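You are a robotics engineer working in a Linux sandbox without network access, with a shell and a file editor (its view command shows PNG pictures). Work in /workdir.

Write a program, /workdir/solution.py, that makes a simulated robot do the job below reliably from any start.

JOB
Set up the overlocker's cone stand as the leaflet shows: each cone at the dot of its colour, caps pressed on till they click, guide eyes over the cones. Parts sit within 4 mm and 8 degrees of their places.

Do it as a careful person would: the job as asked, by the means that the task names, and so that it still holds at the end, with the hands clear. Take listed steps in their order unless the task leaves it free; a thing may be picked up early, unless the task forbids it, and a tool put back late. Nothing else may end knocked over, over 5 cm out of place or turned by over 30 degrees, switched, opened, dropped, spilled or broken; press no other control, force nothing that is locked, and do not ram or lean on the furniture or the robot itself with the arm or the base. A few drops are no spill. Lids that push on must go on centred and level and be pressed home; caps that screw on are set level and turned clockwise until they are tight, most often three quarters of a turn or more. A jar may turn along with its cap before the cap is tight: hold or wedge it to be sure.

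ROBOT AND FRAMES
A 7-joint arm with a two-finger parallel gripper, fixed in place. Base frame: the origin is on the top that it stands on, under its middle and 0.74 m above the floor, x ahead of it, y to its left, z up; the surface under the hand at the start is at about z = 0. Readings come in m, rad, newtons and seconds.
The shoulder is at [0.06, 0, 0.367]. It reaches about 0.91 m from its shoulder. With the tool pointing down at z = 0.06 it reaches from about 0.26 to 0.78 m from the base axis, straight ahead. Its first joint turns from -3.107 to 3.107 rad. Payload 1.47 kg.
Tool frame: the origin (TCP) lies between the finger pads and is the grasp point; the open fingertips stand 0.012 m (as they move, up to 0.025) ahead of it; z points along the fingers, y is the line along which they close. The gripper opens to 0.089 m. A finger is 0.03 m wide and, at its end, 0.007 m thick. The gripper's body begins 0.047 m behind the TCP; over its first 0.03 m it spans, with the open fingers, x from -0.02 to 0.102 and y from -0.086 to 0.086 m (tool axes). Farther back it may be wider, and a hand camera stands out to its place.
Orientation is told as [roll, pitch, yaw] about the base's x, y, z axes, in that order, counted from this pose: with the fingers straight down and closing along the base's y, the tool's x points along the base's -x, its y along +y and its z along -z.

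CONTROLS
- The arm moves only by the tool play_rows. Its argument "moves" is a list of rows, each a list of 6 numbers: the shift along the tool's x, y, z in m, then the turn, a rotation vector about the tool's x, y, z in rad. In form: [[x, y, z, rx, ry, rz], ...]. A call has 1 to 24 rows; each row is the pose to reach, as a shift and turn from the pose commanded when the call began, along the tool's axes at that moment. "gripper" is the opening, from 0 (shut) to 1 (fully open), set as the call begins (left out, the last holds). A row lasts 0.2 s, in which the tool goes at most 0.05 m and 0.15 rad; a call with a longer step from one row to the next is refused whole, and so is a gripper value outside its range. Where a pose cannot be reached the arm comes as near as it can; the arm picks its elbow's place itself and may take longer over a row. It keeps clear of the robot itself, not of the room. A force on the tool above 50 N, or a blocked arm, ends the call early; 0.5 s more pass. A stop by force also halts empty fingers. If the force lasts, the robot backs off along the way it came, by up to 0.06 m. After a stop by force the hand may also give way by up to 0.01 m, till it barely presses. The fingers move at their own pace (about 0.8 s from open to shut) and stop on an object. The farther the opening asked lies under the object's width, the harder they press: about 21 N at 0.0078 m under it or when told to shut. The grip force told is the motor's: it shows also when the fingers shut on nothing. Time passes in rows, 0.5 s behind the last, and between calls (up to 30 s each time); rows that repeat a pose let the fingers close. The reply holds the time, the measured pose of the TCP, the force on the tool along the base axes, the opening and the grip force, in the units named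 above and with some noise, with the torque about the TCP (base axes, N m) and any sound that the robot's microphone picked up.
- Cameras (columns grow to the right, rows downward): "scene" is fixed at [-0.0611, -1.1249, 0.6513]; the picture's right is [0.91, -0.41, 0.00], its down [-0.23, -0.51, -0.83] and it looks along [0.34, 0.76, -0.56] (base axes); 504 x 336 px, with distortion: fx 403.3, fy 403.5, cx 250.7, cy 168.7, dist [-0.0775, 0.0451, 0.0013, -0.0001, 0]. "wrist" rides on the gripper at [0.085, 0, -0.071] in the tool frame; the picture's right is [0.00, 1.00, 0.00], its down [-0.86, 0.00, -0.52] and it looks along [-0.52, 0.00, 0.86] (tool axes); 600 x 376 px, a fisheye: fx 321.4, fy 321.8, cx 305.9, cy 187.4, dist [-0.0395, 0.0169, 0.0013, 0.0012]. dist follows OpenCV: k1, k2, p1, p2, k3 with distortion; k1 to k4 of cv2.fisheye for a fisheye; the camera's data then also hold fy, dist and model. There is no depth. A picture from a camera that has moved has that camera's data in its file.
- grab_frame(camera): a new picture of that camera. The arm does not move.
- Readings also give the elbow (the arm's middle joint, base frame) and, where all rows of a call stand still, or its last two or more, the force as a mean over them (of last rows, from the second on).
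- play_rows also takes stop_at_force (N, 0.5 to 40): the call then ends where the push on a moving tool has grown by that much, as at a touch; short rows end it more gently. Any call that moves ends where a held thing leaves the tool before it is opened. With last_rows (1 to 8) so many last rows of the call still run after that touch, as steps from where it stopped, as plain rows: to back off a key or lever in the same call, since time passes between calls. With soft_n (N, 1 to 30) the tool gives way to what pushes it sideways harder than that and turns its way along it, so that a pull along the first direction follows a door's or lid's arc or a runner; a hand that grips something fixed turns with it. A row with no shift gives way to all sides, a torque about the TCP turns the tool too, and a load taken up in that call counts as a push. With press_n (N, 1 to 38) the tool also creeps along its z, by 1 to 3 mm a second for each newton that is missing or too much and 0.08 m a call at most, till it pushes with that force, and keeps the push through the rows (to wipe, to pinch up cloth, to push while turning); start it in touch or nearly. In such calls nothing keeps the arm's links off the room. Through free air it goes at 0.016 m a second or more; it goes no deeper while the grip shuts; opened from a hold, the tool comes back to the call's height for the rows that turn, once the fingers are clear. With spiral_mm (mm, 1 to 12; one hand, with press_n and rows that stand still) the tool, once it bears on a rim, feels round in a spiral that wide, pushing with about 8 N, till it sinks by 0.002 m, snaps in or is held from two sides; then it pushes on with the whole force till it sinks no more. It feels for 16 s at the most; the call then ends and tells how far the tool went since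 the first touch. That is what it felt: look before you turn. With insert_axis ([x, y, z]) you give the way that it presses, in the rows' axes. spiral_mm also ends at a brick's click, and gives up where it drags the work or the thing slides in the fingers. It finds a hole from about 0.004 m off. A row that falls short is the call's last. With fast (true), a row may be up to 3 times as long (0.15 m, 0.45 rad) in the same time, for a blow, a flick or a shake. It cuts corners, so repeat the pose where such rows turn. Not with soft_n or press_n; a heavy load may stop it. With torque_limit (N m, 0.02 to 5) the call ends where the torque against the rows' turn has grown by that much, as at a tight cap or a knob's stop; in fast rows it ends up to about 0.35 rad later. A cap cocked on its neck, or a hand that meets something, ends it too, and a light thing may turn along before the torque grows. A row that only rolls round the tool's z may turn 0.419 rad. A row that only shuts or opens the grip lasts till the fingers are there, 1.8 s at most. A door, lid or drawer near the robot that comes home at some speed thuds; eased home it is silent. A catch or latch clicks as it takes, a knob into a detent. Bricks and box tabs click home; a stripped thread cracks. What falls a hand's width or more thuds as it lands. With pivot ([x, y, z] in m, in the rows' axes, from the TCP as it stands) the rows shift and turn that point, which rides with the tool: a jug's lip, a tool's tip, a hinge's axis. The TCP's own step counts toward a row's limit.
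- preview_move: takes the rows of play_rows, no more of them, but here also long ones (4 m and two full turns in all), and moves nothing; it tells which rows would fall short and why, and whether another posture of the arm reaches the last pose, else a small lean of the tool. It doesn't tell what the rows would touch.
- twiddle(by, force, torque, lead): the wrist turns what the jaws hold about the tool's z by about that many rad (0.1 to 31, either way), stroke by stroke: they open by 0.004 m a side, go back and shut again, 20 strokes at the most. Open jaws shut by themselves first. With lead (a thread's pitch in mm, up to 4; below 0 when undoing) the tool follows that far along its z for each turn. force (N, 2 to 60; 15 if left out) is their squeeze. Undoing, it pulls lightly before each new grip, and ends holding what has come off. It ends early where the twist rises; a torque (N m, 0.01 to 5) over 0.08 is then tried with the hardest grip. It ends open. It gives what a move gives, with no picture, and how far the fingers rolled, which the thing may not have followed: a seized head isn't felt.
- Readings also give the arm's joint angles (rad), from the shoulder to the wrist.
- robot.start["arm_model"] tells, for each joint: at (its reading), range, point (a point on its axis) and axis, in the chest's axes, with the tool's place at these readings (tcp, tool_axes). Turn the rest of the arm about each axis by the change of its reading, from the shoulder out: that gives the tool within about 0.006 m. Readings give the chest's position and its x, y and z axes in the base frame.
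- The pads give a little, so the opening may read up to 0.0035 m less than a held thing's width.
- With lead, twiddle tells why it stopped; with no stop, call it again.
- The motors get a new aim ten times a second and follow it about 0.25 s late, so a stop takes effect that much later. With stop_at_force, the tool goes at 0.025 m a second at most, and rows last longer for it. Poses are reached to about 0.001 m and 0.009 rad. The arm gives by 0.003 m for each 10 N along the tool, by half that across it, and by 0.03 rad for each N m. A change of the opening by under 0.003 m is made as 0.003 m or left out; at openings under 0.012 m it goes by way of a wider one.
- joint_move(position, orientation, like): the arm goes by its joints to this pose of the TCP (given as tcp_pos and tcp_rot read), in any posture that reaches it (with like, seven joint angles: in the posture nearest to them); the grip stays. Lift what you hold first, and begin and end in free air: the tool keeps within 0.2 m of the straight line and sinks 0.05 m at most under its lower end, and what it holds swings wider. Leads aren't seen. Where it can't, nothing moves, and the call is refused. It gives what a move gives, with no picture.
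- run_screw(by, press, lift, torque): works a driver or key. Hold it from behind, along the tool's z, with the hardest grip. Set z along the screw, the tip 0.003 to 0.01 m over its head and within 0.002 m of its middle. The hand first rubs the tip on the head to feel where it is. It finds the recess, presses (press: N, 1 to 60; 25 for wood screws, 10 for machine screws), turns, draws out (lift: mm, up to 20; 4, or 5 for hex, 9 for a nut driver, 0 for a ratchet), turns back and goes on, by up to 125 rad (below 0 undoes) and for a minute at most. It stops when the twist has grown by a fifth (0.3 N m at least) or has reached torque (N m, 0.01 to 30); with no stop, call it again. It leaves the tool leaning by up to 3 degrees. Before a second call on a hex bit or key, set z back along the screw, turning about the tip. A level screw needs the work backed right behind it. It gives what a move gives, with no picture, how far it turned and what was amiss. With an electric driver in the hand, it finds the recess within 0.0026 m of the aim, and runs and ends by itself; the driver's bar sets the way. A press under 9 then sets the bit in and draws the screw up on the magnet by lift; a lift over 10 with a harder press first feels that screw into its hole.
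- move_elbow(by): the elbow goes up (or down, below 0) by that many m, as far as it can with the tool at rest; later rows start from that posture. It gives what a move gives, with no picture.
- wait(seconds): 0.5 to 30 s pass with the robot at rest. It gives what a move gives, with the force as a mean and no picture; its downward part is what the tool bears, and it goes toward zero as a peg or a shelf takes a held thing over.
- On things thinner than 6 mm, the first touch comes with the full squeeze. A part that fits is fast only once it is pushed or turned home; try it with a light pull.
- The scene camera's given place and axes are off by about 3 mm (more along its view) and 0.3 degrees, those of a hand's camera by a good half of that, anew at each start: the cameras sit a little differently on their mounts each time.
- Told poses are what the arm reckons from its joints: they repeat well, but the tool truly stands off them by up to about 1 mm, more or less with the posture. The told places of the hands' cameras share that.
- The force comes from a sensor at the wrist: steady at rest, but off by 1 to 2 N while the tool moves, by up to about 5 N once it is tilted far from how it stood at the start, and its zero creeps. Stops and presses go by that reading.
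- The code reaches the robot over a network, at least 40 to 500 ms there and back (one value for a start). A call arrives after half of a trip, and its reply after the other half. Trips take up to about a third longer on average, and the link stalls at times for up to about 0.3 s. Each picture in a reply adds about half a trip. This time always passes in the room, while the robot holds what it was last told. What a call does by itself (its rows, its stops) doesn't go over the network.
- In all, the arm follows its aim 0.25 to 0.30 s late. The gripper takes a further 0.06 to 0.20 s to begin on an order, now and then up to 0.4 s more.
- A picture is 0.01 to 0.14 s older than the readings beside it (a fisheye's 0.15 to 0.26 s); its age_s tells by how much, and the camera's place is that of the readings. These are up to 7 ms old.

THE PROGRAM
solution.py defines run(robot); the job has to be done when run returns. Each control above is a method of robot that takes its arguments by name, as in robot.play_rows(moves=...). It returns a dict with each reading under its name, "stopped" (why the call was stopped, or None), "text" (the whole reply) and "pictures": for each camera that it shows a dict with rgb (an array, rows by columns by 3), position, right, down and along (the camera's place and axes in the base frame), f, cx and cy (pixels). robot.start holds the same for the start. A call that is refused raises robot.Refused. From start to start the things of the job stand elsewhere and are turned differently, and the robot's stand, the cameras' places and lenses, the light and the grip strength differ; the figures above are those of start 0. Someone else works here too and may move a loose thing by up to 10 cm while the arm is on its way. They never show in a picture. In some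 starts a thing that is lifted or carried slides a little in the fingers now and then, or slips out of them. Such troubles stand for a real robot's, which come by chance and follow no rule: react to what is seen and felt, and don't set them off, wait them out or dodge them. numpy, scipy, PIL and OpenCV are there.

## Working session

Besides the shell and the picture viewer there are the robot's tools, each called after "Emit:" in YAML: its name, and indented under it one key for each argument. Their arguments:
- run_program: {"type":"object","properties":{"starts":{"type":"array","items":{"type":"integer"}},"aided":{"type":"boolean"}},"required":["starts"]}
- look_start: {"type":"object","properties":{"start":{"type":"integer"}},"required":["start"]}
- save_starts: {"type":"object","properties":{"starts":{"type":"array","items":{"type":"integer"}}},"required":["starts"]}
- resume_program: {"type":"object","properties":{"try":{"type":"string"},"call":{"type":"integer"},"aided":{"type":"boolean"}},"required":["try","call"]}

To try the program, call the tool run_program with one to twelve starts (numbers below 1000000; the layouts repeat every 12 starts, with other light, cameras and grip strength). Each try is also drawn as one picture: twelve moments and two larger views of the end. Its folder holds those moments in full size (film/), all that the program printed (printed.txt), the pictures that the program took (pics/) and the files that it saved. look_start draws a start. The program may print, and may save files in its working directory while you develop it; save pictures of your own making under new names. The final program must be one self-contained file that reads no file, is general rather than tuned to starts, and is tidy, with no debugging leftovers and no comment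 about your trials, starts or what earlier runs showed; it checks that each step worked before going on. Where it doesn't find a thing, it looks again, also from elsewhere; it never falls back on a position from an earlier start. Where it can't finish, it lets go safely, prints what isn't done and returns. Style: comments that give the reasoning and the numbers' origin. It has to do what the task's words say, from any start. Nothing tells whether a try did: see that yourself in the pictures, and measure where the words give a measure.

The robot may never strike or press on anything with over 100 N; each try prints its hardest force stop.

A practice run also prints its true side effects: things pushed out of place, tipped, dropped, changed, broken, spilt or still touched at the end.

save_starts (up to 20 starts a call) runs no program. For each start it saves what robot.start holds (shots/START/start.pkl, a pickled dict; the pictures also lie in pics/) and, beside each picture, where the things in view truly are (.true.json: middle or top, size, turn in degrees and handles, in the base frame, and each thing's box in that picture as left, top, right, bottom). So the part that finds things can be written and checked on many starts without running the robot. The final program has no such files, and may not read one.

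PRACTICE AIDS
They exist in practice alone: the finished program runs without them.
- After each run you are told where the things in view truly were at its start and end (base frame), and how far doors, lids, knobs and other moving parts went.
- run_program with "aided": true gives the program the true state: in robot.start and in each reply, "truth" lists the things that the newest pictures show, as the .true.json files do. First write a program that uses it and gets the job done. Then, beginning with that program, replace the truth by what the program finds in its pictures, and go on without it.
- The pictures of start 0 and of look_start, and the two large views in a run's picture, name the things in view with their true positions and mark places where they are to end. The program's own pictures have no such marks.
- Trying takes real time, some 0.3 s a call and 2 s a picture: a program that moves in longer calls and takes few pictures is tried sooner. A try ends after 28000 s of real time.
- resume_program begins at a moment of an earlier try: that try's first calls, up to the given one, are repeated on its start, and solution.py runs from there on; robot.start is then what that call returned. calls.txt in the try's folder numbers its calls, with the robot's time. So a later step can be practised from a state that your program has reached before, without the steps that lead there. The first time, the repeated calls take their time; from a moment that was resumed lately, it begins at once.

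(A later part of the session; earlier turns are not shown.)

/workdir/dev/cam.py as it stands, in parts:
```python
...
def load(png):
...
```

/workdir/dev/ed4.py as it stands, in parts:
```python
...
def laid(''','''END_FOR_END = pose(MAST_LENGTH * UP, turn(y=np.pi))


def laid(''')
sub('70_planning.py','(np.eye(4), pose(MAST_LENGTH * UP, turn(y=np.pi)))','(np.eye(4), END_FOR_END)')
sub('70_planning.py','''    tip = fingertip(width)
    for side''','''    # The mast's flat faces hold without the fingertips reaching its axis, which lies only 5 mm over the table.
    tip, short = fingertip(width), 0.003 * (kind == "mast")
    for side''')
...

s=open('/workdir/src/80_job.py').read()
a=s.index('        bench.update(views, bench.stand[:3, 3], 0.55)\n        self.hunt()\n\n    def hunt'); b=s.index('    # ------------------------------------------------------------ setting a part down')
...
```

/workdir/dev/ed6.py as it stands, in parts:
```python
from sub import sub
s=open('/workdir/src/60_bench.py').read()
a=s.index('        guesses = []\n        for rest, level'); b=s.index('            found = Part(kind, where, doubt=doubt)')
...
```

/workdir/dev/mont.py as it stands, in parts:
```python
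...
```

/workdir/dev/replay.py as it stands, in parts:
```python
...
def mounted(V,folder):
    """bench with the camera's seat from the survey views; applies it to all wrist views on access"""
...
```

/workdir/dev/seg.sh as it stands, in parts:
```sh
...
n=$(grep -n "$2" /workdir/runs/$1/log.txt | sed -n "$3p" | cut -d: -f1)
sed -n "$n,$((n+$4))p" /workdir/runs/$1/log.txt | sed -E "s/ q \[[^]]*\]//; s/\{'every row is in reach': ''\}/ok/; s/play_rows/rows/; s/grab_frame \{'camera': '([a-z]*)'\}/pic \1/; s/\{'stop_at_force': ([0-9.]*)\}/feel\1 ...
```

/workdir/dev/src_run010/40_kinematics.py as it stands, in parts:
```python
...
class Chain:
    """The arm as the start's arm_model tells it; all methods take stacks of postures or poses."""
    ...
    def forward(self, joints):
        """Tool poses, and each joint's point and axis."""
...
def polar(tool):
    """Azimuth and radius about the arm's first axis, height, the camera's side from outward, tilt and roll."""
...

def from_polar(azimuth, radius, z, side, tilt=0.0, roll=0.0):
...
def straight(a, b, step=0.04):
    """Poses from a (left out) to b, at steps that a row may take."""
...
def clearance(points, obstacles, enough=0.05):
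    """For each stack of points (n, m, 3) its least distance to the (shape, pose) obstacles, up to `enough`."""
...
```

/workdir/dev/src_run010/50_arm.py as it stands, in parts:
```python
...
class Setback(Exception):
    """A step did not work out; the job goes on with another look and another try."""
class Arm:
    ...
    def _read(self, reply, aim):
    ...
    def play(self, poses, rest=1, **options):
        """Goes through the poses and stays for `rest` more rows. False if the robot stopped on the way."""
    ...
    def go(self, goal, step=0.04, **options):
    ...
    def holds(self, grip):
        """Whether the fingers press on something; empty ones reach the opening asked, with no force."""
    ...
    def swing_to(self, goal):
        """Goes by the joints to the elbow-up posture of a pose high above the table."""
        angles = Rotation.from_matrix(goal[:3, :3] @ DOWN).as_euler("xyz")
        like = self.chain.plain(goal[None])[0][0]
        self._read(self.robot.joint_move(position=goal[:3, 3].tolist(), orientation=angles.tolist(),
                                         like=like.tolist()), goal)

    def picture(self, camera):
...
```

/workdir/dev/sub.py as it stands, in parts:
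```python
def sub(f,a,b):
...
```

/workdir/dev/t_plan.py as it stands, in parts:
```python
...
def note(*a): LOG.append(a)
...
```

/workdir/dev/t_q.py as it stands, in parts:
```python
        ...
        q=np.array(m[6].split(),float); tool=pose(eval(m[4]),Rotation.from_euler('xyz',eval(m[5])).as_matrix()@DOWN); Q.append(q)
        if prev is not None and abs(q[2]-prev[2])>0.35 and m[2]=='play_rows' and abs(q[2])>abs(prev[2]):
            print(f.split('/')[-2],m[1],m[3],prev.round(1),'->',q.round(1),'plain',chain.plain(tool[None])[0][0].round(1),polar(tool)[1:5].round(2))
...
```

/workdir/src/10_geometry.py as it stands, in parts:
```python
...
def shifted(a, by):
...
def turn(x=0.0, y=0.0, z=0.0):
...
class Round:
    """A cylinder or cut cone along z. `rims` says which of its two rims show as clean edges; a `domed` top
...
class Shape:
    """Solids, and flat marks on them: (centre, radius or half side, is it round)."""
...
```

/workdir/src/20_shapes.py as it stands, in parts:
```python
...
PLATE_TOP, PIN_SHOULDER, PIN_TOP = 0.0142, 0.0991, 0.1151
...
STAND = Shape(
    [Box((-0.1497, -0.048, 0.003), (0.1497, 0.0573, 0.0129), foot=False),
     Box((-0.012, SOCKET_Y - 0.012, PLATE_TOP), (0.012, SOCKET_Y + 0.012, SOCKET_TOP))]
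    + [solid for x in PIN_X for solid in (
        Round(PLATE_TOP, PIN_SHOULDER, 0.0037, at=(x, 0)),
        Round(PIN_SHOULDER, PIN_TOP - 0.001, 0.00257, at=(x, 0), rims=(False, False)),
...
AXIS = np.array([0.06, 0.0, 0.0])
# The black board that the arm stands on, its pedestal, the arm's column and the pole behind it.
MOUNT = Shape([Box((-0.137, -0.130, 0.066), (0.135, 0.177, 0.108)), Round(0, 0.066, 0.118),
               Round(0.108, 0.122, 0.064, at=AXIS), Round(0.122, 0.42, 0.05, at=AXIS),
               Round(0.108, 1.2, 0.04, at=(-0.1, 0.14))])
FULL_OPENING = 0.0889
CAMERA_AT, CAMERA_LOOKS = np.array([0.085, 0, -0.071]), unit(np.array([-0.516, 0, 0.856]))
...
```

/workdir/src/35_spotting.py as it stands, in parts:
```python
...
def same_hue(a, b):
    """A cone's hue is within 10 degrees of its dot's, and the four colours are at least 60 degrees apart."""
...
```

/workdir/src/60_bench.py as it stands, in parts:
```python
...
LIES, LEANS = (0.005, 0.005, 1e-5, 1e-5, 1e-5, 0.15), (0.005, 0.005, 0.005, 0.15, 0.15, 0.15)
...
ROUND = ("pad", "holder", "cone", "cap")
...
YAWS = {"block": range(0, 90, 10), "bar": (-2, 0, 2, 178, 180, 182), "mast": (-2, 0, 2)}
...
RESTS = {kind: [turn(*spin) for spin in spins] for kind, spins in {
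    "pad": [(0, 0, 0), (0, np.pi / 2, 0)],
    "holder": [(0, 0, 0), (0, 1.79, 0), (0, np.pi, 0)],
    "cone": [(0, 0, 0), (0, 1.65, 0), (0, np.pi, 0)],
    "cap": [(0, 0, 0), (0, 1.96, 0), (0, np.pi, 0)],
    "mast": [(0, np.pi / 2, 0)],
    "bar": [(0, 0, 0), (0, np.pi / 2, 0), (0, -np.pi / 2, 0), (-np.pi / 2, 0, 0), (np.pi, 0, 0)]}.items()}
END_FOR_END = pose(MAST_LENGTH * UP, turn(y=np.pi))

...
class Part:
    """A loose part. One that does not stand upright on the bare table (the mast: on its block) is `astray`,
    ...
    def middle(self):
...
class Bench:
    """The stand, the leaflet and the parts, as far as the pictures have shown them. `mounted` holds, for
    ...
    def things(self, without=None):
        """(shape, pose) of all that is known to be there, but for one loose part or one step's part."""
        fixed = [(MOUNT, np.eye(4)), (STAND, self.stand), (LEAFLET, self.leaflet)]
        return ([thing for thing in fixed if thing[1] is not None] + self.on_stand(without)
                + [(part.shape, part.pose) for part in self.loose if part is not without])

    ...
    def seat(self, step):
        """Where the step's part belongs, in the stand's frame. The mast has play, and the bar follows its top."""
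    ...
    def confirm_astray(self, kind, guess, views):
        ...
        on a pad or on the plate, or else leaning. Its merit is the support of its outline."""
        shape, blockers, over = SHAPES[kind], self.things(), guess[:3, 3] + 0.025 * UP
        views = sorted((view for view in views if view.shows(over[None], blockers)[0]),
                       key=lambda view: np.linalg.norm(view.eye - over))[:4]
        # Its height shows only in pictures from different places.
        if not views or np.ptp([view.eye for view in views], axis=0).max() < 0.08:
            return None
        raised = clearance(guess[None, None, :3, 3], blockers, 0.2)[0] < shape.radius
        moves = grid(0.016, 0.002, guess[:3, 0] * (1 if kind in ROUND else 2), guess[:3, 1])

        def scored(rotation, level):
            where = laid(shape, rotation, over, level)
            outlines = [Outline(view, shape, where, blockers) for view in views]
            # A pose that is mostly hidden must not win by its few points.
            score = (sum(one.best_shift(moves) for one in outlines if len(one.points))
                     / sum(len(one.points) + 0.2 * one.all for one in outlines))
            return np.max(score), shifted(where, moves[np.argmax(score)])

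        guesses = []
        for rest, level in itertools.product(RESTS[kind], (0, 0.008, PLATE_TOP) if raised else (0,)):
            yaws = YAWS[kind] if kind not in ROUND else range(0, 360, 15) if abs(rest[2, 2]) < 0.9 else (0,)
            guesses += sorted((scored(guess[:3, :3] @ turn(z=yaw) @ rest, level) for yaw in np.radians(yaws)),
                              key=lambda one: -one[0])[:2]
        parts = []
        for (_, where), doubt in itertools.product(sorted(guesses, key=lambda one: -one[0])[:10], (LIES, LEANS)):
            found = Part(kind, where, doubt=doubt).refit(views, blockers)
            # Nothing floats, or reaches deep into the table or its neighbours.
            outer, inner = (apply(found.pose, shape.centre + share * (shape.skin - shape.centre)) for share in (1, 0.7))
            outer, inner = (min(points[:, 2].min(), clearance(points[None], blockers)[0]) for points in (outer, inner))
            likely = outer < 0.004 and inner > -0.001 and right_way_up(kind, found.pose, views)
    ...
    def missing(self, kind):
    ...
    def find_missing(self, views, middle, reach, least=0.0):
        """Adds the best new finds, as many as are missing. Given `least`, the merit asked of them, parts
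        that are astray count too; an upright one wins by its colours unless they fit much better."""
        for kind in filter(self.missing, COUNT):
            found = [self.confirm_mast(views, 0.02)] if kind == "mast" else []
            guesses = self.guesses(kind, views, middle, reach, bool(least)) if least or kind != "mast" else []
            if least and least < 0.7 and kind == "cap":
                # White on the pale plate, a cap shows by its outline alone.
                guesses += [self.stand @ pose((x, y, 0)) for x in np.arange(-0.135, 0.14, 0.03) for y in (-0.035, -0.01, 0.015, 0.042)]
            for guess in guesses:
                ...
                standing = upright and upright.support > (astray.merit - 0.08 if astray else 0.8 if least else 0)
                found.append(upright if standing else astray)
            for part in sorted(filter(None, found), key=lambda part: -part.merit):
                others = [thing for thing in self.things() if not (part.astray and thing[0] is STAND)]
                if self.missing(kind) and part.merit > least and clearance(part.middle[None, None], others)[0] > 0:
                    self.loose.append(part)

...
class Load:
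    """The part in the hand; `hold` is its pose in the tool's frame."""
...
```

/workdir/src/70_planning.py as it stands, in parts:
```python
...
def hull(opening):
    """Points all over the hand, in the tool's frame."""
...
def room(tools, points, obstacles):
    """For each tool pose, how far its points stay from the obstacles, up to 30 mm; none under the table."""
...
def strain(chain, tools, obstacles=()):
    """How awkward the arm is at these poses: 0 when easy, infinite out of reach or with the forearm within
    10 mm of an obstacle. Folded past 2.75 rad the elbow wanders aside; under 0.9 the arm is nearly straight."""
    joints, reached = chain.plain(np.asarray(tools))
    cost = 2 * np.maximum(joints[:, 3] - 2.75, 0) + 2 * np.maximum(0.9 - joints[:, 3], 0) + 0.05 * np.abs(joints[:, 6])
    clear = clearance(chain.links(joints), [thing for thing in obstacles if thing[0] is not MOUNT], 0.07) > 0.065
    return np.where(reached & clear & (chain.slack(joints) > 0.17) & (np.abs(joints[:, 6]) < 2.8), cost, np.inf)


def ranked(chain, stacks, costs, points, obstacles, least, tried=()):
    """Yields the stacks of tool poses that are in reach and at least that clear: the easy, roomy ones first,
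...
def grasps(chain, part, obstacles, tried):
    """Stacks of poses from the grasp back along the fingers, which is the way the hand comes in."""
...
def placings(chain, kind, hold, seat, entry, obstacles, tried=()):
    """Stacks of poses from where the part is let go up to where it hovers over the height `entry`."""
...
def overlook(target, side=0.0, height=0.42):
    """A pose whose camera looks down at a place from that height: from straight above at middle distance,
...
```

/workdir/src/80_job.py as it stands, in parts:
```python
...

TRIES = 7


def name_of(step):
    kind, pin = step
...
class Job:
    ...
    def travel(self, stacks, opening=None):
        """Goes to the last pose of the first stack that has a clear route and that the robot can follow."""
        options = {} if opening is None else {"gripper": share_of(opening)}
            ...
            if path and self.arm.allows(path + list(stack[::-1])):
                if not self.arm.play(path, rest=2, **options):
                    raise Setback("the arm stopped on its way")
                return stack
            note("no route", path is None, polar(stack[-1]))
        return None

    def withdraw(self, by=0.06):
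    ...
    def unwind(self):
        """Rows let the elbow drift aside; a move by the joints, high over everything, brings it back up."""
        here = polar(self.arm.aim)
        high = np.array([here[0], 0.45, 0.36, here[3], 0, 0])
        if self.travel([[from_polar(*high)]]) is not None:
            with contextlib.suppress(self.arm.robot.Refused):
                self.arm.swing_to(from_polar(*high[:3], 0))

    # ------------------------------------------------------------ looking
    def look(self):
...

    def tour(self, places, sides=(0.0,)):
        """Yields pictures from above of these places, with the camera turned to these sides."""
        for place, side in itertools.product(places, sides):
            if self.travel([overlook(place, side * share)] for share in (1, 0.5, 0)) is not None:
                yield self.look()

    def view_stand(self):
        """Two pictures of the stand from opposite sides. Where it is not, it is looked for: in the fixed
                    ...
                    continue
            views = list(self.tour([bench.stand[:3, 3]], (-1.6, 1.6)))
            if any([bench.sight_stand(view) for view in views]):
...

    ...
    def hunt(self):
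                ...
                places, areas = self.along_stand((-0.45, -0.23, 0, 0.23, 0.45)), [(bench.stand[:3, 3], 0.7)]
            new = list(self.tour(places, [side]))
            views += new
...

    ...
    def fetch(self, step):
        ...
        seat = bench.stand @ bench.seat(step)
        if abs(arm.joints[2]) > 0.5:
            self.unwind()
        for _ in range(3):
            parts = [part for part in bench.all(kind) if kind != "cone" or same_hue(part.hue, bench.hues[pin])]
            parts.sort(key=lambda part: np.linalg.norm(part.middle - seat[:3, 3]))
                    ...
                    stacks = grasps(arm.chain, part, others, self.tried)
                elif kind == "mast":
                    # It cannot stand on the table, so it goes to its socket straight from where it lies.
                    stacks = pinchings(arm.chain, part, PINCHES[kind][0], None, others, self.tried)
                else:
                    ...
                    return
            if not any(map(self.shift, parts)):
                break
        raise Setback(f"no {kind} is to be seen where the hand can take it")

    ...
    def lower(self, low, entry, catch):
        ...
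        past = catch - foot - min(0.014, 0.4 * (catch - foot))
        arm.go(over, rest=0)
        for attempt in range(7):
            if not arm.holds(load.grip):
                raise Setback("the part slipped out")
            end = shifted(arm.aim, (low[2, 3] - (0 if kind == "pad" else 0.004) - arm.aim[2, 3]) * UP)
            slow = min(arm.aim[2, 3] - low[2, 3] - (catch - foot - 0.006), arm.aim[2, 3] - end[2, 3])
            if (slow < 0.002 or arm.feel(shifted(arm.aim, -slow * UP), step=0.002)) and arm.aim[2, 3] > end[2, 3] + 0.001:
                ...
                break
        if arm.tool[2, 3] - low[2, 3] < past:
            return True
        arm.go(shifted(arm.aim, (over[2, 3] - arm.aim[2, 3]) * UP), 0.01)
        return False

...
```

```bash
cd /workdir && cp -r src dev/src_run012 && cat > dev/ed7.py <<'EOF'
from sub import sub
sub('20_shapes.py','''# The black board that the arm stands on, its pedestal, the arm's column and the pole behind it.
MOUNT = Shape([Box((-0.137, -0.130, 0.066), (0.135, 0.177, 0.108)), Round(0, 0.066, 0.118),
               Round(0.108, 0.122, 0.064, at=AXIS), Round(0.122, 0.42, 0.05, at=AXIS),
               Round(0.108, 1.2, 0.04, at=(-0.1, 0.14))])
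''','''# The black board that the arm stands on, with its pedestal and the pole behind; and the arm's own column.
MOUNT = Shape([Box((-0.137, -0.130, 0.066), (0.135, 0.177, 0.108)), Round(0, 0.066, 0.118),
               Round(0.108, 1.2, 0.04, at=(-0.1, 0.14))])
COLUMN = Shape([Round(0.108, 0.122, 0.064, at=AXIS), Round(0.122, 0.42, 0.05, at=AXIS)])
''')
sub('60_bench.py','fixed = [(MOUNT, np.eye(4)), (STAND','fixed = [(MOUNT, np.eye(4)), (COLUMN, np.eye(4)), (STAND')
sub('70_planning.py','''    """How awkward the arm is at these poses: 0 when easy, infinite out of reach or with the forearm within
    10 mm of an obstacle. Folded past 2.75 rad the elbow wanders aside; under 0.9 the arm is nearly straight."""
    joints, reached = chain.plain(np.asarray(tools))
    cost = 2 * np.maximum(joints[:, 3] - 2.75, 0) + 2 * np.maximum(0.9 - joints[:, 3], 0) + 0.05 * np.abs(joints[:, 6])
    clear = clearance(chain.links(joints), [thing for thing in obstacles if thing[0] is not MOUNT], 0.07) > 0.065
    return''','''    """How awkward the arm is at these poses: 0 when easy, infinite out of reach or with the forearm within
    10 mm of an obstacle or 45 mm of the table. Past 2.75 rad the elbow is folded shut, under 0.9 it is nearly
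    straight; with joint 6 below 0 the forearm points back at the column. The robot itself keeps off that."""
    joints, reached = chain.plain(np.asarray(tools))
    excess = np.maximum([joints[:, 3] - 2.75, 0.9 - joints[:, 3], -0.2 - joints[:, 5]], 0)
    cost, links = (2, 2, 1) @ excess + 0.05 * np.abs(joints[:, 6]), chain.links(joints)
    clear = clearance(links, [thing for thing in obstacles if thing[0] is not COLUMN], 0.07) > 0.065
    clear &= links[..., 2].min(1) > 0.1
    return''')
sub('50_arm.py','''        """Goes by the joints to the elbow-up posture of a pose high above the table."""
        angles = Rotation.from_matrix(goal[:3, :3] @ DOWN).as_euler("xyz")
        like = self.chain.plain(goal[None])[0][0]
        self._read(self.robot.joint_move(position=goal[:3, 3].tolist(), orientation=angles.tolist(),
                                         like=like.tolist()), goal)
''','''        """Goes by the joints to the elbow-up posture of a pose in free air, if the robot has a way there."""
        angles = Rotation.from_matrix(goal[:3, :3] @ DOWN).as_euler("xyz")
        like = self.chain.plain(goal[None])[0][0]
        with contextlib.suppress(self.robot.Refused):
            self._read(self.robot.joint_move(position=goal[:3, 3].tolist(), orientation=angles.tolist(),
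                                             like=like.tolist()), goal)

    def raise_elbow(self):
        self._read(self.robot.move_elbow(by=0.2), self.aim)
''')
sub('80_job.py','''                if not self.arm.play(path, rest=2, **options):
                    raise Setback("the arm stopped on its way")
                return stack
            note("no route", path is None, polar(stack[-1]))
        return None
''','''                for first in range(0, len(path), 9):
                    if not self.arm.play(path[first:first + 9], rest=2 * (first + 9 >= len(path)), **options):
                        raise Setback("the arm stopped on its way")
                    self.straighten()
                return stack
            note("no route", path is None, polar(stack[-1]))
        return None

    def straighten(self):
        """Where the upper arm stands upright, rows let the elbow drift aside, and the plans assume that it is
        on top. Caught early, a move by the joints brings it back while the hand strays by only 1 or 2 cm."""
        arm = self.arm
        plain, goal = arm.chain.plain(arm.aim[None])[0][0], arm.aim
        if abs(arm.joints[2] - plain[2]) > 0.6:
            way = arm.chain.forward(np.linspace(arm.joints, plain, 13))[0]
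            note("straighten", arm.joints.round(2), plain.round(2), room(way, self.hull(), self.bench.things()).min())
            if room(way, self.hull(), self.bench.things()).min() > 0.015:
                arm.swing_to(goal)
            else:
                arm.raise_elbow()
            arm.go(goal, rest=0)
''')
sub('80_job.py','''        """Rows let the elbow drift aside; a move by the joints, high over everything, brings it back up."""
''','''        """Brings the arm to its plainest posture, high over everything."""
''')
sub('80_job.py','''            with contextlib.suppress(self.arm.robot.Refused):
                self.arm.swing_to(from_polar(*high[:3], 0))
''','''            self.arm.swing_to(from_polar(*high[:3], 0))
''')
sub('80_job.py','''        if abs(arm.joints[2]) > 0.5:
            self.unwind()
        for _ in range(3):
''','''        if abs(arm.joints[2]) > 1.0:
            self.unwind()
        for shifts in range(4):
''')
sub('80_job.py','''                elif kind == "mast":
                    # It cannot stand on the table, so it goes to its socket straight from where it lies.
''','''                elif kind == "mast" and (shifts or part.doubt is LIES and part.middle[2] < 0.007 and part.merit > 0.8):
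                    # It cannot stand on the table, so it goes to its socket from where it lies flat and in plain view.
''')
sub('80_job.py','''            if not any(map(self.shift, parts)):
                break
''','''            neighbours = [other for other in bench.loose if other.kind not in (kind, "block", "mast")
                          and any(np.linalg.norm(other.middle - part.middle) < 0.12 for part in parts)]
            if shifts == 3 or not any(map(self.shift, parts + neighbours)):
                break
''')
# tours
sub('80_job.py','''    def tour(self, places, sides=(0.0,)):
        """Yields pictures from above of these places, with the camera turned to these sides."""
        for place, side in itertools.product(places, sides):
            if self.travel([overlook(place, side * share)] for share in (1, 0.5, 0)) is not None:
                yield self.look()
''','''    def tour(self, places, sides=(0.0,)):
        """Yields pictures from above of these places, with the camera turned to each of the sides in turn. Wide
        open, the fingers hide the least."""
        for place, side in zip(places, itertools.cycle(sides)):
            if self.travel(([overlook(place, side * share)] for share in (1, 0.5, 0)), FULL_OPENING) is not None:
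                yield self.look()
''')
sub('80_job.py','self.tour([bench.stand[:3, 3]], (-1.6, 1.6))','self.tour([bench.stand[:3, 3]] * 2, (-1.6, 1.6))')
sub('80_job.py','new = list(self.tour(places, [side]))','new = list(self.tour(places, (side - 0.5, side + 0.5)))')
# touch at the seat
sub('80_job.py','''        arm.go(over, rest=0)
        for attempt in range(7):
            if not arm.holds(load.grip):
                raise Setback("the part slipped out")
            end = shifted(arm.aim, (low[2, 3] - (0 if kind == "pad" else 0.004) - arm.aim[2, 3]) * UP)
''','''        arm.go(over, rest=0)
        for attempt in range(7):
            if not arm.holds(load.grip):
                raise Setback("the part slipped out")
            end = shifted(arm.aim, (low[2, 3] - OVERRUN[kind] - arm.aim[2, 3]) * UP)
''')
sub('80_job.py','''        if arm.tool[2, 3] - low[2, 3] < past:
            return True
''','''        # Nothing guides a mast or a bar that is let go in the air: they must have met their seat.
        if arm.tool[2, 3] - low[2, 3] < past and (kind in ROUND or arm.tool[2, 3] > end[2, 3] + 0.0012):
            return True
''')
sub('80_job.py','''TRIES = 7
''','''TRIES = 7
# How far past its place a part is lowered to feel its seat. Of the mast's length in the fingers the least is known.
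OVERRUN = {"pad": 0, "holder": 0.004, "cone": 0.004, "cap": 0.004, "mast": 0.02, "bar": 0.008}
''')
# detection
sub('60_bench.py','''END_FOR_END =''','''# With an edge, an end or the eyes up on the 14 mm plate or on something twice as high.
TIPPED = {kind: [turn(*spin) for spin in spins] for kind, spins in {
    "pad": [(0, 0.3, 0)],
    "mast": [(0, np.pi / 2 + tip, 0) for tip in (-0.14, -0.07, 0.07, 0.14)],
    "bar": [(np.pi + tip, 0, 0) for tip in (-0.27, 0.27)]}.items()}
END_FOR_END =''')
sub('60_bench.py','guess[:3, 0] * (1 if kind in ROUND else 2), guess[:3, 1])\n\n        def','guess[:3, 0] * (1 if kind in ROUND else 3.5), guess[:3, 1])\n\n        def')
sub('60_bench.py','''        for rest, level in itertools.product(RESTS[kind], (0, 0.008, PLATE_TOP) if raised else (0,)):
            yaws = YAWS[kind] if kind not in ROUND else range(0, 360, 15) if abs(rest[2, 2]) < 0.9 else (0,)
''','''        for rest, level in (list(itertools.product(RESTS[kind], (0, 0.008, PLATE_TOP) if raised else (0,)))
                            + [(rest, 0) for rest in TIPPED.get(kind, ()) if raised]):
            yaws = YAWS[kind] if kind not in ROUND else range(0, 360, 15) if abs(rest[2, 2]) < 0.99 else (0,)
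''')
sub('60_bench.py','''                found.append(upright if standing else astray)
''','''                found.append(upright if standing else astray)
                if least and self.missing(kind) == 1 and found[-1] and found[-1].merit > 0.88:
                    break
''')
EOF
cd dev && python3 ed7.py && cd .. && dev/build.sh && cat dev/t_fall.py | head -40; cat dev/t_plan.py | head -30
```

```text
  1856  13026 102138 solution.py
from replay import *
import lib
NM={'pad':'felt pad','holder':'cone holder','cone':'thread cone','cap':'cone cap','mast':'mast','bar':'guide bar'}
def scene(f):
    V=replay(f); b=mounted(V,f); ns=[n for n in V.info if V.info[n][1]=='wrist'][-4:]; vs=[V[n] for n in ns]
    for v in vs: b.sight_stand(v)
    T={}
    for n in list(V.info)[-5:]:
        for t in V.info[n][6] or []: T[(t['name'],tuple(np.round(t['centre'],2)))]=t
    b.read_stand(vs)
    return V,b,vs,list(T.values())
if __name__=='__main__':
  for f in sys.argv[1:]:
    V,b,vs,T=scene(f); t0=time.time()
    for least in (0.8,0.72,0.62):
        n=len(b.loose); b.find_missing(vs,b.stand[:3,3],0.55,least)
        print(f,least,round(time.time()-t0),{k:b.missing(k) for k in COUNT if b.missing(k)})
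        for p in b.loose[n:]:
            if p.kind=='block': continue
            t=min((t for t in T if NM[p.kind] in t['name']),key=lambda t:np.linalg.norm(t['centre']-p.middle)); d=np.linalg.norm(t['centre']-p.middle)
            if d>0.004 or t['tilt']>2 or p.astray: print('   ',p.kind,p.middle.round(3),'d%.1f'%(1e3*d),round(np.degrees(lean_of(p.pose))),t['tilt'],'%.2f'%p.merit,p.astray,p.doubt is LEANS,flush=True)
    pickle.dump((b.stand,b.leaflet,b.hues,[(p.kind,p.pose,p.hue,p.doubt) for p in b.loose]),open('cache/fall_%s.pkl'%f,'wb'))
from data import *
import sys
LOG=[]
def note(*a): LOG.append(a)
import lib; lib.note=note
for k in map(int,sys.argv[1:]):
    V=views(k); S=views(k,'scene')[0]; t=time.time(); b=Bench(); T=truth(k)
    b.find_stand([S,V[0]])
    for v in V: b.sight_stand(v)
    for v in V: v.pose=v.told@b.mount
    b.read_stand(V[2:]); b.update(V[2:],b.stand[:3,3],0.55)
    pickle.dump((b.stand,b.leaflet,b.hues,[(p.kind,p.pose,p.hue) for p in b.loose]),open('bench%d.pkl'%k,'wb'))
    ch=Chain(pickle.load(open('/workdir/shots/%d/start.pkl'%k,'rb')))
    print('==',k,round(time.time()-t),{q:b.missing(q) for q in COUNT if b.missing(q)},end=' '); t=time.time()
    bar=b.all('bar')[0]; tb=[x for x in T if x[0]=='bar'][0]
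    print('bar',(apply(bar.pose,[0,-.0197,0])-tb[1])[:2]*1e3,round(np.degrees(wrap(heading(bar.pose[:,0])-tb[2])),1),round(bar.merit,2))
    out=[]
    for kind in GRIPS:
        for p in b.all(kind):
            g=grasps(ch,b,p)
            r=np.linalg.norm((p.pose[:3,3]-AXIS)[:2])
            if not g: out.append('%s r%.2f NONE'%(kind,r)); continue
            P=polar(g[0]); fr=room([g[0]],np.vstack([HAND.skin,GRIPS[kind].open.skin]),b.things(p))[0]
            if abs(P[4])>0.01 or fr<0.008: out.append('%s r%.2f s%.1f t%.2f j4 %.2f f%d;'%(kind,r,P[3],P[4],ch.plain(g[0][None])[0][0,3],fr*1e3))
        b.loose=[p for p in b.loose if p.kind!=kind]
    print('  ',round(time.time()-t),*out)
```

```bash
cd /workdir/dev && cat > t_plan2.py <<'EOF'
from lib import *
import sys
for k in map(int,sys.argv[1:]):
    b=Bench(); b.stand,b.leaflet,b.hues,ps=pickle.load(open('bench%d.pkl'%k,'rb')); b.loose=[Part(*p) for p in ps]
    ch=Chain(pickle.load(open('/workdir/shots/%d/start.pkl'%k,'rb'))); t=time.time(); out=[]
    for step in STEPS:
        kind,pin=step; seat=b.stand@b.seat(step); got=None
        for part in sorted([p for p in b.all(kind) if kind!='cone' or same_hue(p.hue,b.hues[pin])],key=lambda p:np.linalg.norm(p.middle-seat[:3,3])):
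            others=b.things(part)
            for s in itertools.islice(grasps(ch,part,others,[]),200):
                pl=next(placings(ch,kind,Load(part,s[0],GRIPS[kind]).hold,seat,ENTRIES[kind],others),None)
                if pl is not None: got=s; break
            if got is not None: break
        if got is None: out.append('%s NONE'%kind); part=b.all(kind)[0] if b.all(kind) else None
        else:
            P=polar(got[0]); q=ch.plain(np.array([got[0],pl[0]]))[0]
            if abs(P[4])>0.3: out.append('%s r%.2f t%.1f q6 %.1f/%.1f'%(kind,P[1],P[4],q[0,5],q[1,5]))
        if part: b.loose.remove(part)
        b.mounted[step]=b.seat(step)
    print(k,round(time.time()-t),'; '.join(out),flush=True)
EOF
(python3 t_plan2.py 0 1 2 3 4 5 > o1.txt 2>&1 & python3 t_plan2.py 6 7 8 9 10 11 > o2.txt 2>&1; wait); cat o1.txt o2.txt | cut -c1-250; cd ..; python3 dev/summ.py 010_start5 010_start7 | grep -E "mast|bar"
```

```text
0 8 pad r0.19 t0.5 q6 0.5/1.3; holder r0.19 t0.5 q6 0.6/0.9; holder r0.17 t0.7 q6 0.8/1.6; cone r0.77 t-0.3 q6 0.6/-0.2; cap r0.13 t0.7 q6 0.6/1.4; cap r0.20 t0.5 q6 0.6/1.3; cap r0.13 t0.6 q6 0.6/1.7
1 8 holder r0.20 t0.5 q6 0.6/1.1; holder r0.18 t0.5 q6 0.6/1.0; cap r0.78 t-0.5 q6 0.3/0.3
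2 9 holder r0.23 t0.4 q6 0.5/0.8; holder r0.16 t0.6 q6 0.8/1.6; cone r0.80 t-0.5 q6 0.4/-0.2; cap r0.22 t0.4 q6 0.4/1.0; cap r0.16 t0.6 q6 0.7/1.5; cap r0.20 t0.5 q6 0.6/1.4; mast r0.80 t-0.5 q6 0.6/0.4
3 8 pad r0.21 t0.3 q6 0.4/1.1; holder r0.21 t0.5 q6 0.7/0.9; holder r0.12 t0.6 q6 0.7/1.2; cone r0.77 t-0.3 q6 0.6/-0.2; cap r0.10 t0.6 q6 0.5/1.4; cap r0.19 t0.5 q6 0.6/1.3; cap r0.15 t0.6 q6 0.7/1.7; mast r0.79 t-0.4 q6 0.9/0.4
4 8 pad r0.22 t0.3 q6 0.4/1.1; holder r0.20 t0.5 q6 0.6/0.9; holder r0.12 t0.7 q6 0.7/1.6; cone r0.76 t-0.3 q6 0.5/-0.2; cap r0.19 t0.5 q6 0.5/1.3; cap r0.15 t0.6 q6 0.7/1.7
5 8 pad r0.19 t0.5 q6 0.5/1.1; pad r0.18 t0.5 q6 0.5/1.0; holder r0.24 t0.3 q6 0.5/0.9; holder r0.12 t0.6 q6 0.7/1.1; cap r0.76 t-0.4 q6 0.5/-0.1; cap r0.82 t-0.7 q6 0.2/0.7
6 8 holder r0.22 t0.4 q6 0.5/0.8; holder r0.21 t0.5 q6 0.7/1.2; cone r0.81 t-0.6 q6 0.2/0.0; cap r0.14 t0.7 q6 0.6/1.5; cap r0.19 t0.5 q6 0.5/1.4; mast r0.82 t-0.8 q6 0.8/0.8
7 9 pad r0.79 t-0.5 q6 0.4/-0.2; holder r0.20 t0.5 q6 0.6/1.0; holder r0.20 t0.5 q6 0.6/1.5; cone r0.81 t-0.5 q6 0.5/-0.2; cap r0.16 t0.7 q6 0.7/1.5; cap r0.22 t0.3 q6 0.4/1.4; mast r0.80 t-0.7 q6 0.8/0.4
8 8 pad r0.75 t-0.3 q6 0.4/-0.1; holder r0.17 t0.5 q6 0.6/1.2; cone r0.77 t-0.3 q6 0.6/-0.2; cap r0.17 t0.7 q6 0.7/1.4; cap r0.18 t0.5 q6 0.5/1.4; mast r0.84 t-0.7 q6 0.4/0.4
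9 8 pad r0.20 t0.5 q6 0.5/1.0; holder r0.19 t0.5 q6 0.6/1.1; holder r0.12 t0.6 q6 0.7/1.1; cone r0.77 t-0.3 q6 0.6/0.3; cap r0.77 t-0.5 q6 0.6/-0.2; cap r0.81 t-0.7 q6 0.1/0.6; cap r0.76 t-0.4 q6 0.5/0.4; mast r0.22 t0.4 q6 1.1/1.2
10 9 pad r0.24 t0.3 q6 0.4/1.0; pad r0.19 t0.5 q6 0.1/1.0; holder r0.22 t0.3 q6 0.5/1.0; holder r0.11 t0.6 q6 0.6/1.1; cap r0.81 t-0.6 q6 0.2/-0.2; cap r0.82 t-0.8 q6 -0.0/0.1; cap r0.79 t-0.5 q6 0.4/0.6; mast r0.23 t0.4 q6 1.1/1.2
11 8 holder r0.20 t0.5 q6 0.6/0.9; holder r0.19 t0.5 q6 0.6/1.0; cap r0.17 t0.7 q6 0.7/1.3; cap r0.22 t0.3 q6 0.4/1.0; cap r0.11 t0.7 q6 0.6/1.5; cap r0.16 t0.6 q6 0.7/1.7
mast t0.2 sh0.91 |0.84/0.90/0.84 SL(0.7 3.5) off0.6 F0 seat0.87
bar t0.0 sh0.90 |1.00/0.99/0.99 off0.3 F-0 seat0.90 seat0.75 seat0.82 seat0.82 seat0.82 seat0.92 seat0.78 seat0.82 seat0.94 seat0.00 seat0.81
mast t-0.8 sh0.91 |1.00/0.50/1.00 off1.8 F30.. F-0 seat0.64
bar t-0.0 sh0.88 |0.84/0.84/0.84 off0.4 F-0 seat0.89 seat0.76 seat0.84 seat0.66 seat0.82 seat0.86 seat0.90 seat0.83 seat0.82 seat0.49 seat0.64
```

Emit:
run_program:
  starts: [8,9,10,11]
  aided: true

```text
start 8: the program ran to its end; ended at 853 s after 429 calls; force stops 0; side effects: none; picture: runs/014_start8/film.png
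truly, at the start (base frame, m): felt pad middle [0.323, 0.004, 0.004], turned -66.0 degrees; cone holder middle [0.344, -0.079, 0.019], turned -19.0 degrees; thread cone middle [0.737, -0.191, 0.038], turned -33.0 degrees; felt pad middle [0.689, -0.271, 0.004], turned -57.0 degrees; cone holder middle [0.627, -0.353, 0.019], turned -49.0 degrees; thread cone middle [0.784, -0.261, 0.038], turned -39.0 degrees; felt pad middle [0.338, 0.129, 0.004], turned -62.0 degrees; cone holder middle [0.229, 0.021, 0.019], turned -11.0 degrees; thread cone middle [0.426, 0.089, 0.038], turned -36.0 degrees; felt pad middle [0.707, -0.373, 0.004], turned -40.0 degrees; cone holder middle [0.552, -0.42, 0.019], turned -41.0 degrees; thread cone middle [0.457, 0.184, 0.038], turned -26.0 degrees; mast middle [0.765, -0.464, 0.106], turned -34.0 degrees; thread guide bar middle [0.46, -0.252, 0.009], turned -69.0 degrees; cone cap middle [0.206, -0.065, 0.01], turned -35.0 degrees; cone cap middle [0.207, 0.098, 0.01], turned -28.0 degrees
truly, at the end (base frame, m): felt pad middle [0.453, -0.03, 0.018], turned -67.0 degrees; thread cone middle [0.454, -0.029, 0.06], turned -17.0 degrees; felt pad middle [0.504, -0.082, 0.018], turned -66.0 degrees; thread cone middle [0.505, -0.081, 0.06], turned -39.0 degrees; thread cone middle [0.556, -0.131, 0.06], turned -69.0 degrees; felt pad middle [0.556, -0.132, 0.018], turned -40.0 degrees; thread cone middle [0.607, -0.183, 0.06], turned -71.0 degrees; mast middle [0.559, -0.077, 0.114], turned -45.0 degrees; thread guide bar middle [0.545, -0.091, 0.209], turned -45.0 degrees; cone cap middle [0.453, -0.03, 0.109], turned -5.0 degrees; cone cap middle [0.555, -0.132, 0.109], turned -73.0 degrees; cone cap middle [0.504, -0.081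, 0.109], turned -101.0 degrees; cone cap middle [0.606, -0.183, 0.109], turned -91.0 degrees; stand base middle [0.533, -0.103, 0.058], turned -45.0 degrees; leaflet middle [0.733, 0.072, 0.133], turned -55.0 degrees
pad on pin 2: the arm stopped on its way
The cone stand is set up.

start 9: the program ran to its end; ended at 1793 s after 1078 calls; force stops 0; side effects: none; picture: runs/014_start9/film.png
truly, at the start (base frame, m): felt pad middle [0.658, -0.138, 0.004], turned 173.0 degrees; cone holder middle [0.573, -0.004, 0.019], turned -174.0 degrees; thread cone middle [0.243, -0.386, 0.038], turned -174.0 degrees; felt pad middle [0.231, -0.186, 0.004], turned -152.0 degrees; cone holder middle [0.222, -0.088, 0.019], turned -172.0 degrees; thread cone middle [0.166, -0.276, 0.038], turned 178.0 degrees; felt pad middle [0.756, -0.162, 0.004], turned -165.0 degrees; cone holder middle [0.643, -0.066, 0.019], turned -149.0 degrees; thread cone middle [0.679, -0.274, 0.038], turned 176.0 degrees; felt pad middle [0.14, -0.185, 0.004], turned 161.0 degrees; cone holder middle [0.151, -0.072, 0.019], turned 172.0 degrees; thread cone middle [0.788, -0.259, 0.038], turned 176.0 degrees; mast middle [-0.005, -0.21, 0.106], turned -173.0 degrees; thread guide bar middle [0.393, -0.041, 0.009], turned -168.0 degrees; cone cap middle [0.733, -0.061, 0.01], turned -141.0 degrees; cone cap middle [0.825, -0.03, 0.01], turned 166.0 degrees
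truly, at the end (base frame, m): thread cone middle [0.557, -0.199, 0.06], turned 172.0 degrees; thread cone middle [0.486, -0.199, 0.06], turned -137.0 degrees; felt pad middle [0.342, -0.199, 0.018], turned -125.0 degrees; thread cone middle [0.414, -0.199, 0.06], turned 176.0 degrees; thread cone middle [0.342, -0.2, 0.06], turned -139.0 degrees; mast middle [0.45, -0.241, 0.114], turned 180.0 degrees; thread guide bar middle [0.45, -0.221, 0.209], turned 180.0 degrees; cone cap middle [0.558, -0.199, 0.109], turned -158.0 degrees; cone cap middle [0.342, -0.199, 0.109], turned -163.0 degrees; cone cap middle [0.414, -0.199, 0.109], turned 131.0 degrees; cone cap middle [0.486, -0.199, 0.109], turned -176.0 degrees; leaflet middle [0.51, -0.451, 0.133], turned -178.0 degrees; stand base middle [0.45, -0.204, 0.058], turned 180.0 degrees
pad on pin 3: the fingers did not shut on the part
pad on pin 4: the fingers did not shut on the part
pad on pin 4: the fingers did not shut on the part
mast: the part does not go into its place
mast: the mast does not go back into its block
The cone stand is set up.

start 10: the program ran to its end; ended at 1110 s after 662 calls; force stops 0; side effects: none; picture: runs/014_start10/film.png
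truly, at the start (base frame, m): felt pad middle [0.554, 0.369, 0.004], turned -136.0 degrees; cone holder middle [0.489, 0.44, 0.019], turned -161.0 degrees; thread cone middle [0.384, -0.039, 0.038], turned -114.0 degrees; felt pad middle [0.297, 0.051, 0.004], turned -133.0 degrees; cone holder middle [0.247, 0.118, 0.019], turned -112.0 degrees; thread cone middle [0.311, -0.093, 0.038], turned -159.0 degrees; felt pad middle [0.648, 0.382, 0.004], turned -118.0 degrees; cone holder middle [0.606, 0.436, 0.019], turned -163.0 degrees; thread cone middle [0.672, 0.27, 0.038], turned -123.0 degrees; felt pad middle [0.243, -0.046, 0.004], turned -140.0 degrees; cone holder middle [0.16, -0.001, 0.019], turned -137.0 degrees; thread cone middle [0.73, 0.335, 0.038], turned -139.0 degrees; mast middle [0.232, -0.145, 0.106], turned -132.0 degrees; thread guide bar middle [0.347, 0.259, 0.009], turned -117.0 degrees; cone cap middle [0.51, 0.547, 0.01], turned -107.0 degrees; cone cap middle [0.619, 0.567, 0.01], turned -114.0 degrees
truly, at the end (base frame, m): felt pad middle [0.535, 0.254, 0.018], turned -136.0 degrees; thread cone middle [0.535, 0.253, 0.06], turned -99.0 degrees; felt pad middle [0.433, 0.152, 0.018], turned -93.0 degrees; thread cone middle [0.485, 0.203, 0.06], turned -115.0 degrees; felt pad middle [0.484, 0.203, 0.018], turned -92.0 degrees; thread cone middle [0.434, 0.152, 0.06], turned -137.0 degrees; felt pad middle [0.382, 0.101, 0.018], turned 157.0 degrees; thread cone middle [0.383, 0.102, 0.06], turned -94.0 degrees; mast middle [0.488, 0.147, 0.114], turned -135.0 degrees; thread guide bar middle [0.474, 0.162, 0.209], turned -135.0 degrees; cone cap middle [0.484, 0.203, 0.109], turned -121.0 degrees; cone cap middle [0.382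, 0.101, 0.109], turned -68.0 degrees; cone cap middle [0.535, 0.254, 0.109], turned -88.0 degrees; cone cap middle [0.433, 0.152, 0.109], turned 137.0 degrees; leaflet middle [0.668, 0.053, 0.133], turned -137.0 degrees; stand base middle [0.462, 0.174, 0.058], turned -135.0 degrees
pad on pin 2: the fingers did not shut on the part
holder on pin 3: the arm stopped on its way
holder on pin 4: no holder is to be seen where the hand can take it
cap on pin 4: no cap is to be seen where the hand can take it
mast: a part is not where it was
mast: the part is not to be seen in its place
The cone stand is set up.

start 11: the program ran to its end; ended at 1014 s after 594 calls; force stops 0; side effects: none; picture: runs/014_start11/film.png
truly, at the start (base frame, m): felt pad middle [0.355, -0.129, 0.004], turned -63.0 degrees; cone holder middle [0.21, -0.123, 0.019], turned -80.0 degrees; thread cone middle [0.439, -0.451, 0.038], turned -57.0 degrees; felt pad middle [0.194, -0.553, 0.004], turned -104.0 degrees; cone holder middle [0.121, -0.57, 0.019], turned -118.0 degrees; thread cone middle [0.426, -0.583, 0.038], turned -95.0 degrees; felt pad middle [0.353, -0.011, 0.004], turned -99.0 degrees; cone holder middle [0.134, -0.169, 0.019], turned -83.0 degrees; thread cone middle [0.474, -0.131, 0.038], turned -56.0 degrees; felt pad middle [0.284, -0.619, 0.004], turned -59.0 degrees; cone holder middle [0.161, -0.64, 0.019], turned -87.0 degrees; thread cone middle [0.477, -0.041, 0.038], turned -112.0 degrees; mast middle [0.215, -0.736, 0.106], turned -88.0 degrees; thread guide bar middle [0.151, -0.344, 0.009], turned -64.0 degrees; cone cap middle [0.217, -0.032, 0.01], turned -125.0 degrees; cone cap middle [0.16, 0.001, 0.01], turned -114.0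 degrees
truly, at the end (base frame, m): felt pad middle [0.299, -0.242, 0.018], turned -83.0 degrees; thread cone middle [0.299, -0.242, 0.06], turned 101.0 degrees; felt pad middle [0.298, -0.314, 0.018], turned -95.0 degrees; thread cone middle [0.297, -0.313, 0.06], turned -79.0 degrees; felt pad middle [0.297, -0.457, 0.018], turned 170.0 degrees; thread cone middle [0.298, -0.386, 0.06], turned -101.0 degrees; felt pad middle [0.297, -0.386, 0.018], turned -56.0 degrees; thread cone middle [0.297, -0.458, 0.06], turned -169.0 degrees; mast middle [0.339, -0.35, 0.114], turned -90.0 degrees; thread guide bar middle [0.319, -0.35, 0.209], turned -90.0 degrees; cone cap middle [0.299, -0.242, 0.109], turned -155.0 degrees; cone cap middle [0.297, -0.386, 0.109], turned -175.0 degrees; cone cap middle [0.296, -0.458, 0.109], turned 145.0 degrees; cone cap middle [0.298, -0.314, 0.109], turned -106.0 degrees; stand base middle [0.302, -0.35, 0.058], turned -91.0 degrees; leaflet middle [0.602, -0.427, 0.133], turned -94.0 degrees
cone on pin 1: the part did not come up with the hand
cone on pin 1: the arm stopped on its way
bar: the part did not come up with the hand
The cone stand is set up.
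```

```bash
cd /workdir && for s in 8 10 11; do echo "## $s"; grep -c straighten runs/014_start$s/log.txt; grep -n -B7 "^!! setback" runs/014_start$s/log.txt | sed -E "s/\{'every row is in reach': ''\}/ok/; s/play_rows/rows/; s/grab_frame \{'camera': '([a-z]*)'\}/pic \1/; s/\{'stop_at_force': ([0-9.]*)\}/feel\1/; s/, /,/g; s/  */ /g" | grep -v "preview_move ok" | cut -c1-260 | head -$([ $s = 10 ] && echo 16 || echo 24); done
```

```text
## 8
4
120- 55 rows 2 114.7 [0.6886,-0.2702,0.0741] [0.0,-0.002,-3.142] F [-0.1,0.0,-0.3] w 0.0628 0.0 q [-0.43 1.09 0.04 1.09 -0.05 0.96 -0.38] 
121- 56 rows 13 feel4 118.2 [0.6886,-0.2709,0.0249] [0.0,-0.002,-3.14] F [-0.1,0.1,0.2] w 0.0628 0.1 q [-0.43 1.2 0.04 1.04 -0.05 0.9 -0.39] 
122- 57 rows 2 {'gripper': 0.454} 120.0 [0.6888,-0.2709,0.0247] [0.0,0.0,-3.14] F [0.13,-0.08,0.77] w 0.0419 5.0 q [-0.43 1.2 0.04 1.04 -0.05 0.9 -0.39] 
123- 58 rows 5 122.0 [0.6879,-0.2705,0.0879] [0.0,0.0,-3.14] F [-0.1,-0.2,0.0] w 0.0419 5.2 q [-0.43 1.06 0.04 1.11 -0.04 0.97 -0.39] 
125- 60 rows 9 125.5 [0.5039,-0.0805,0.1596] [0.0,0.002,2.885] F [0.4,-0.1,0.3] w 0.0419 5.3 q [-0.22 0.22 0.04 2.31 -0.02 0.61 0.09] 
126- 61 rows 3 126.4 [0.5042,-0.0812,0.1593] [0.0,0.0,2.885] F [-0.05,-0.07,0.01] w 0.04 0.1 q [-0.23 0.22 0.04 2.31 -0.02 0.61 0.09] stopped in row 1: the held thing left the tool; the commanded pose is now the measured one {'stopped in row 1': 'the held thin
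127:!! setback pad on pin 2 the arm stopped on its way
## 10
14
117- confirm pad [ 0.2405 -0.0476] moved 1.7 1 support 0.95 like 0.33
118- confirm holder [0.2451 0.1178] moved 1.6 1 support 0.86 like 0.58
119- 53 rows 2 99.6 [0.31,0.05,0.0743] [0.0,-0.351,-3.142] F [0.0,0.0,0.2] w 0.0637 0.1 q [ 0.26 0.19 -0.09 2.7 0.13 0.6 0.05] 
120- 54 rows 13 feel4 102.8 [0.2934,0.0503,0.028] [0.0,-0.351,-3.142] F [0.0,-0.3,0.1] w 0.0637 0.1 q [ 0.24 0.36 -0.04 2.72 0.21 0.42 0. ] 
121- 55 rows 2 {'gripper': 0.454} 104.2 [0.2933,0.0503,0.028] [0.0,-0.351,-3.142] F [0.05,-0.25,0.12] w 0.0408 0.1 q [ 0.24 0.36 -0.04 2.72 0.21 0.42 0. ] 
122- 56 rows 2 {'gripper': 0.713} 105.6 [0.2933,0.0503,0.0279] [0.0,-0.351,-3.142] F [0.08,-0.27,0.1] w 0.0637 0.1 q [ 0.24 0.36 -0.04 2.72 0.21 0.42 0. ] 
123- 57 rows 8 107.9 [0.3276,0.0501,0.126] [0.0,-0.349,-3.142] F [0.1,-0.3,0.1] w 0.0637 0.0 q [ 0.26 0.04 -0.1 2.65 0.08 0.8 0.09] 
124:!! setback pad on pin 2 the fingers did not shut on the part
--
344- confirm holder [ 0.1573 -0.0015] moved 2.9 1 support 0.89 like 0.44
345- 191 rows 2 350.0 [0.1943,-0.0013,0.0953] [0.003,-0.649,-3.138] F [-0.2,-0.1,-0.7] w 0.0296 0.0 q [-0.03 0.07 0.03 2.85 -0.01 0.87 0. ] 
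346- 192 rows 13 feel4 353.2 [0.1653,-0.0016,0.0549] [0.004,-0.648,-3.138] F [0.0,-0.1,-0.6] w 0.0296 0.0 q [-0.03 0.23 0.02 2.92 -0.02 0.64 0.01] 
347- 193 rows 2 {'gripper': 0.072} 354.7 [0.1652,-0.0016,0.0549] [0.004,-0.648,-3.138] F [0.13,-0.12,-0.58] w 0.0156 21.1 q [-0.03 0.23 0.02 2.92 -0.02 0.64 0.01] 
348- 194 rows 5 356.3 [0.2017,-0.0014,0.1073] [0.004,-0.648,-3.138] F [0.0,-0.2,-1.1] w 0.0156 20.5 q [-0.03 0.03 0.02 2.83 -0.01 0.92 0. ] 
350- 196 rows 9 358.8 [0.4012,0.0723,0.1905] [0.014,-0.648,2.846] F [0.0,-0.1,-0.7] w 0.0073 0.1 q [0.02 0.3 0.06 2.1 0.2 1.36 0.27] stopped in row 8: the held thing left the tool; the commanded pose is now the measured one {'heard': 'thud','stopped in row 8':
351:!! setback holder on pin 3 the arm stopped on its way
## 11
5
350-== fetch cone [ 0.4398 -0.4508 -0. ] [-0.8707 0.5895 0.0595 0.0853 0. -0. ] 
351- 208 pic wrist 
352- confirm cone [ 0.4396 -0.4505] moved 0.4 1 support 0.91 like 0.72
353- 209 rows 2 385.5 [0.4401,-0.4507,0.1085] [-0.003,0.0,2.355] F [0.2,0.1,0.4] w 0.0568 0.1 q [-0.79 0.7 -0.09 1.72 0.09 0.74 -0.14] 
354- 210 rows 13 feel4 388.7 [0.4399,-0.4505,0.0585] [-0.003,0.0,2.355] F [0.4,0.0,0.3] w 0.0568 0.1 q [-0.79 0.8 -0.09 1.7 0.11 0.64 -0.15] 
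355- 211 rows 2 {'gripper': 0.382} 390.1 [0.4399,-0.4507,0.0587] [-0.003,0.0,2.355] F [0.19,0.01,0.56] w 0.0424 22.7 q [-0.79 0.8 -0.09 1.7 0.11 0.64 -0.15] 
356- 212 rows 5 391.8 [0.4401,-0.4505,0.123] [-0.003,0.0,2.355] F [-0.1,-0.1,0.5] w 0.0336 0.0 q [-0.78 0.67 -0.1 1.72 0.1 0.76 -0.14] stopped in row 5: the held thing left the tool; the commanded pose is now the measured one {'stopped in row 5': 'the held thi
357:!! setback cone on pin 1 the part did not come up with the hand
--
475- recheck astray 0.8454545454545455 1.0 0.8074866310160428 [1.0917 0.045 0.0024] 0.014222193430292403
476- 280 rows 2 502.2 [0.0575,-0.5693,0.069] [0.002,-0.67,-0.01] F [0.0,-0.2,0.2] w 0.0568 0.1 q [-1.66 0.87 -0.17 1.61 0.93 1.07 0.74] 
477- 281 rows 13 feel4 505.4 [0.0888,-0.5697,0.0293] [0.002,-0.67,-0.012] F [0.1,-0.2,0.3] w 0.0568 0.2 q [-1.62 0.95 -0.13 1.6 0.98 0.99 0.72] 
478- 282 rows 2 {'gripper': 0.382} 506.9 [0.0887,-0.5699,0.0296] [0.002,-0.67,-0.012] F [0.0,-0.29,0.76] w 0.0448 27.0 q [-1.62 0.95 -0.13 1.6 0.98 0.99 0.72] 
479- 283 rows 5 508.6 [0.051,-0.5693,0.0807] [0.002,-0.67,-0.012] F [0.0,-0.2,-0.3] w 0.0448 26.7 q [-1.66 0.85 -0.18 1.61 0.92 1.1 0.74] 
481- 285 rows 9 511.2 [0.0709,-0.5683,0.0862] [-0.002,-0.171,0.785] F [0.4,-0.4,0.2] w 0.034 0.0 q [-1.34 0.78 -0.3 1.66 0.43 0.9 0.49] stopped in row 9: the held thing left the tool; the commanded pose is now the measured one {'stopped in row 9': 'the held th
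482:!! setback cone on pin 1 the arm stopped on its way
--
860- 538 pic wrist 
861- confirm bar [ 0.1695 -0.3352] moved 1.3 1 support 0.95 like 0.40
862- hole -0.05589533
863- 539 rows 2 929.4 [0.1697,-0.3355,0.0778] [-0.002,-0.002,2.02] F [0.2,0.3,0.4] w 0.034 0.0 q [-0.92 0.25 -0.28 2.66 0.28 0.26 -0.34] 
864- 540 rows 13 feel4 932.7 [0.17,-0.335,0.0277] [-0.004,-0.004,2.021] F [-0.1,0.2,0.3] w 0.034 0.0 q [-1.07 0.45 -0.09 2.6 0.43 0.1 -0.46] 
865- 541 rows 2 {'gripper': 0.121} 934.1 [0.17,-0.3349,0.0277] [-0.004,-0.004,2.023] F [-0.11,0.27,0.62] w 0.02 24.2 q [-1.07 0.45 -0.09 2.6 0.43 0.1 -0.46] 
866- 542 rows 5 935.9 [0.1697,-0.3351,0.0922] [-0.002,-0.002,2.021] F [0.3,0.4,0.2] w 0.0108 0.0 q [-0.87 0.2 -0.34 2.66 0.23 0.3 -0.3 ] stopped in row 5: the held thing left the tool; the commanded pose is now the measured one {'stopped in row 5': 'the held t
```

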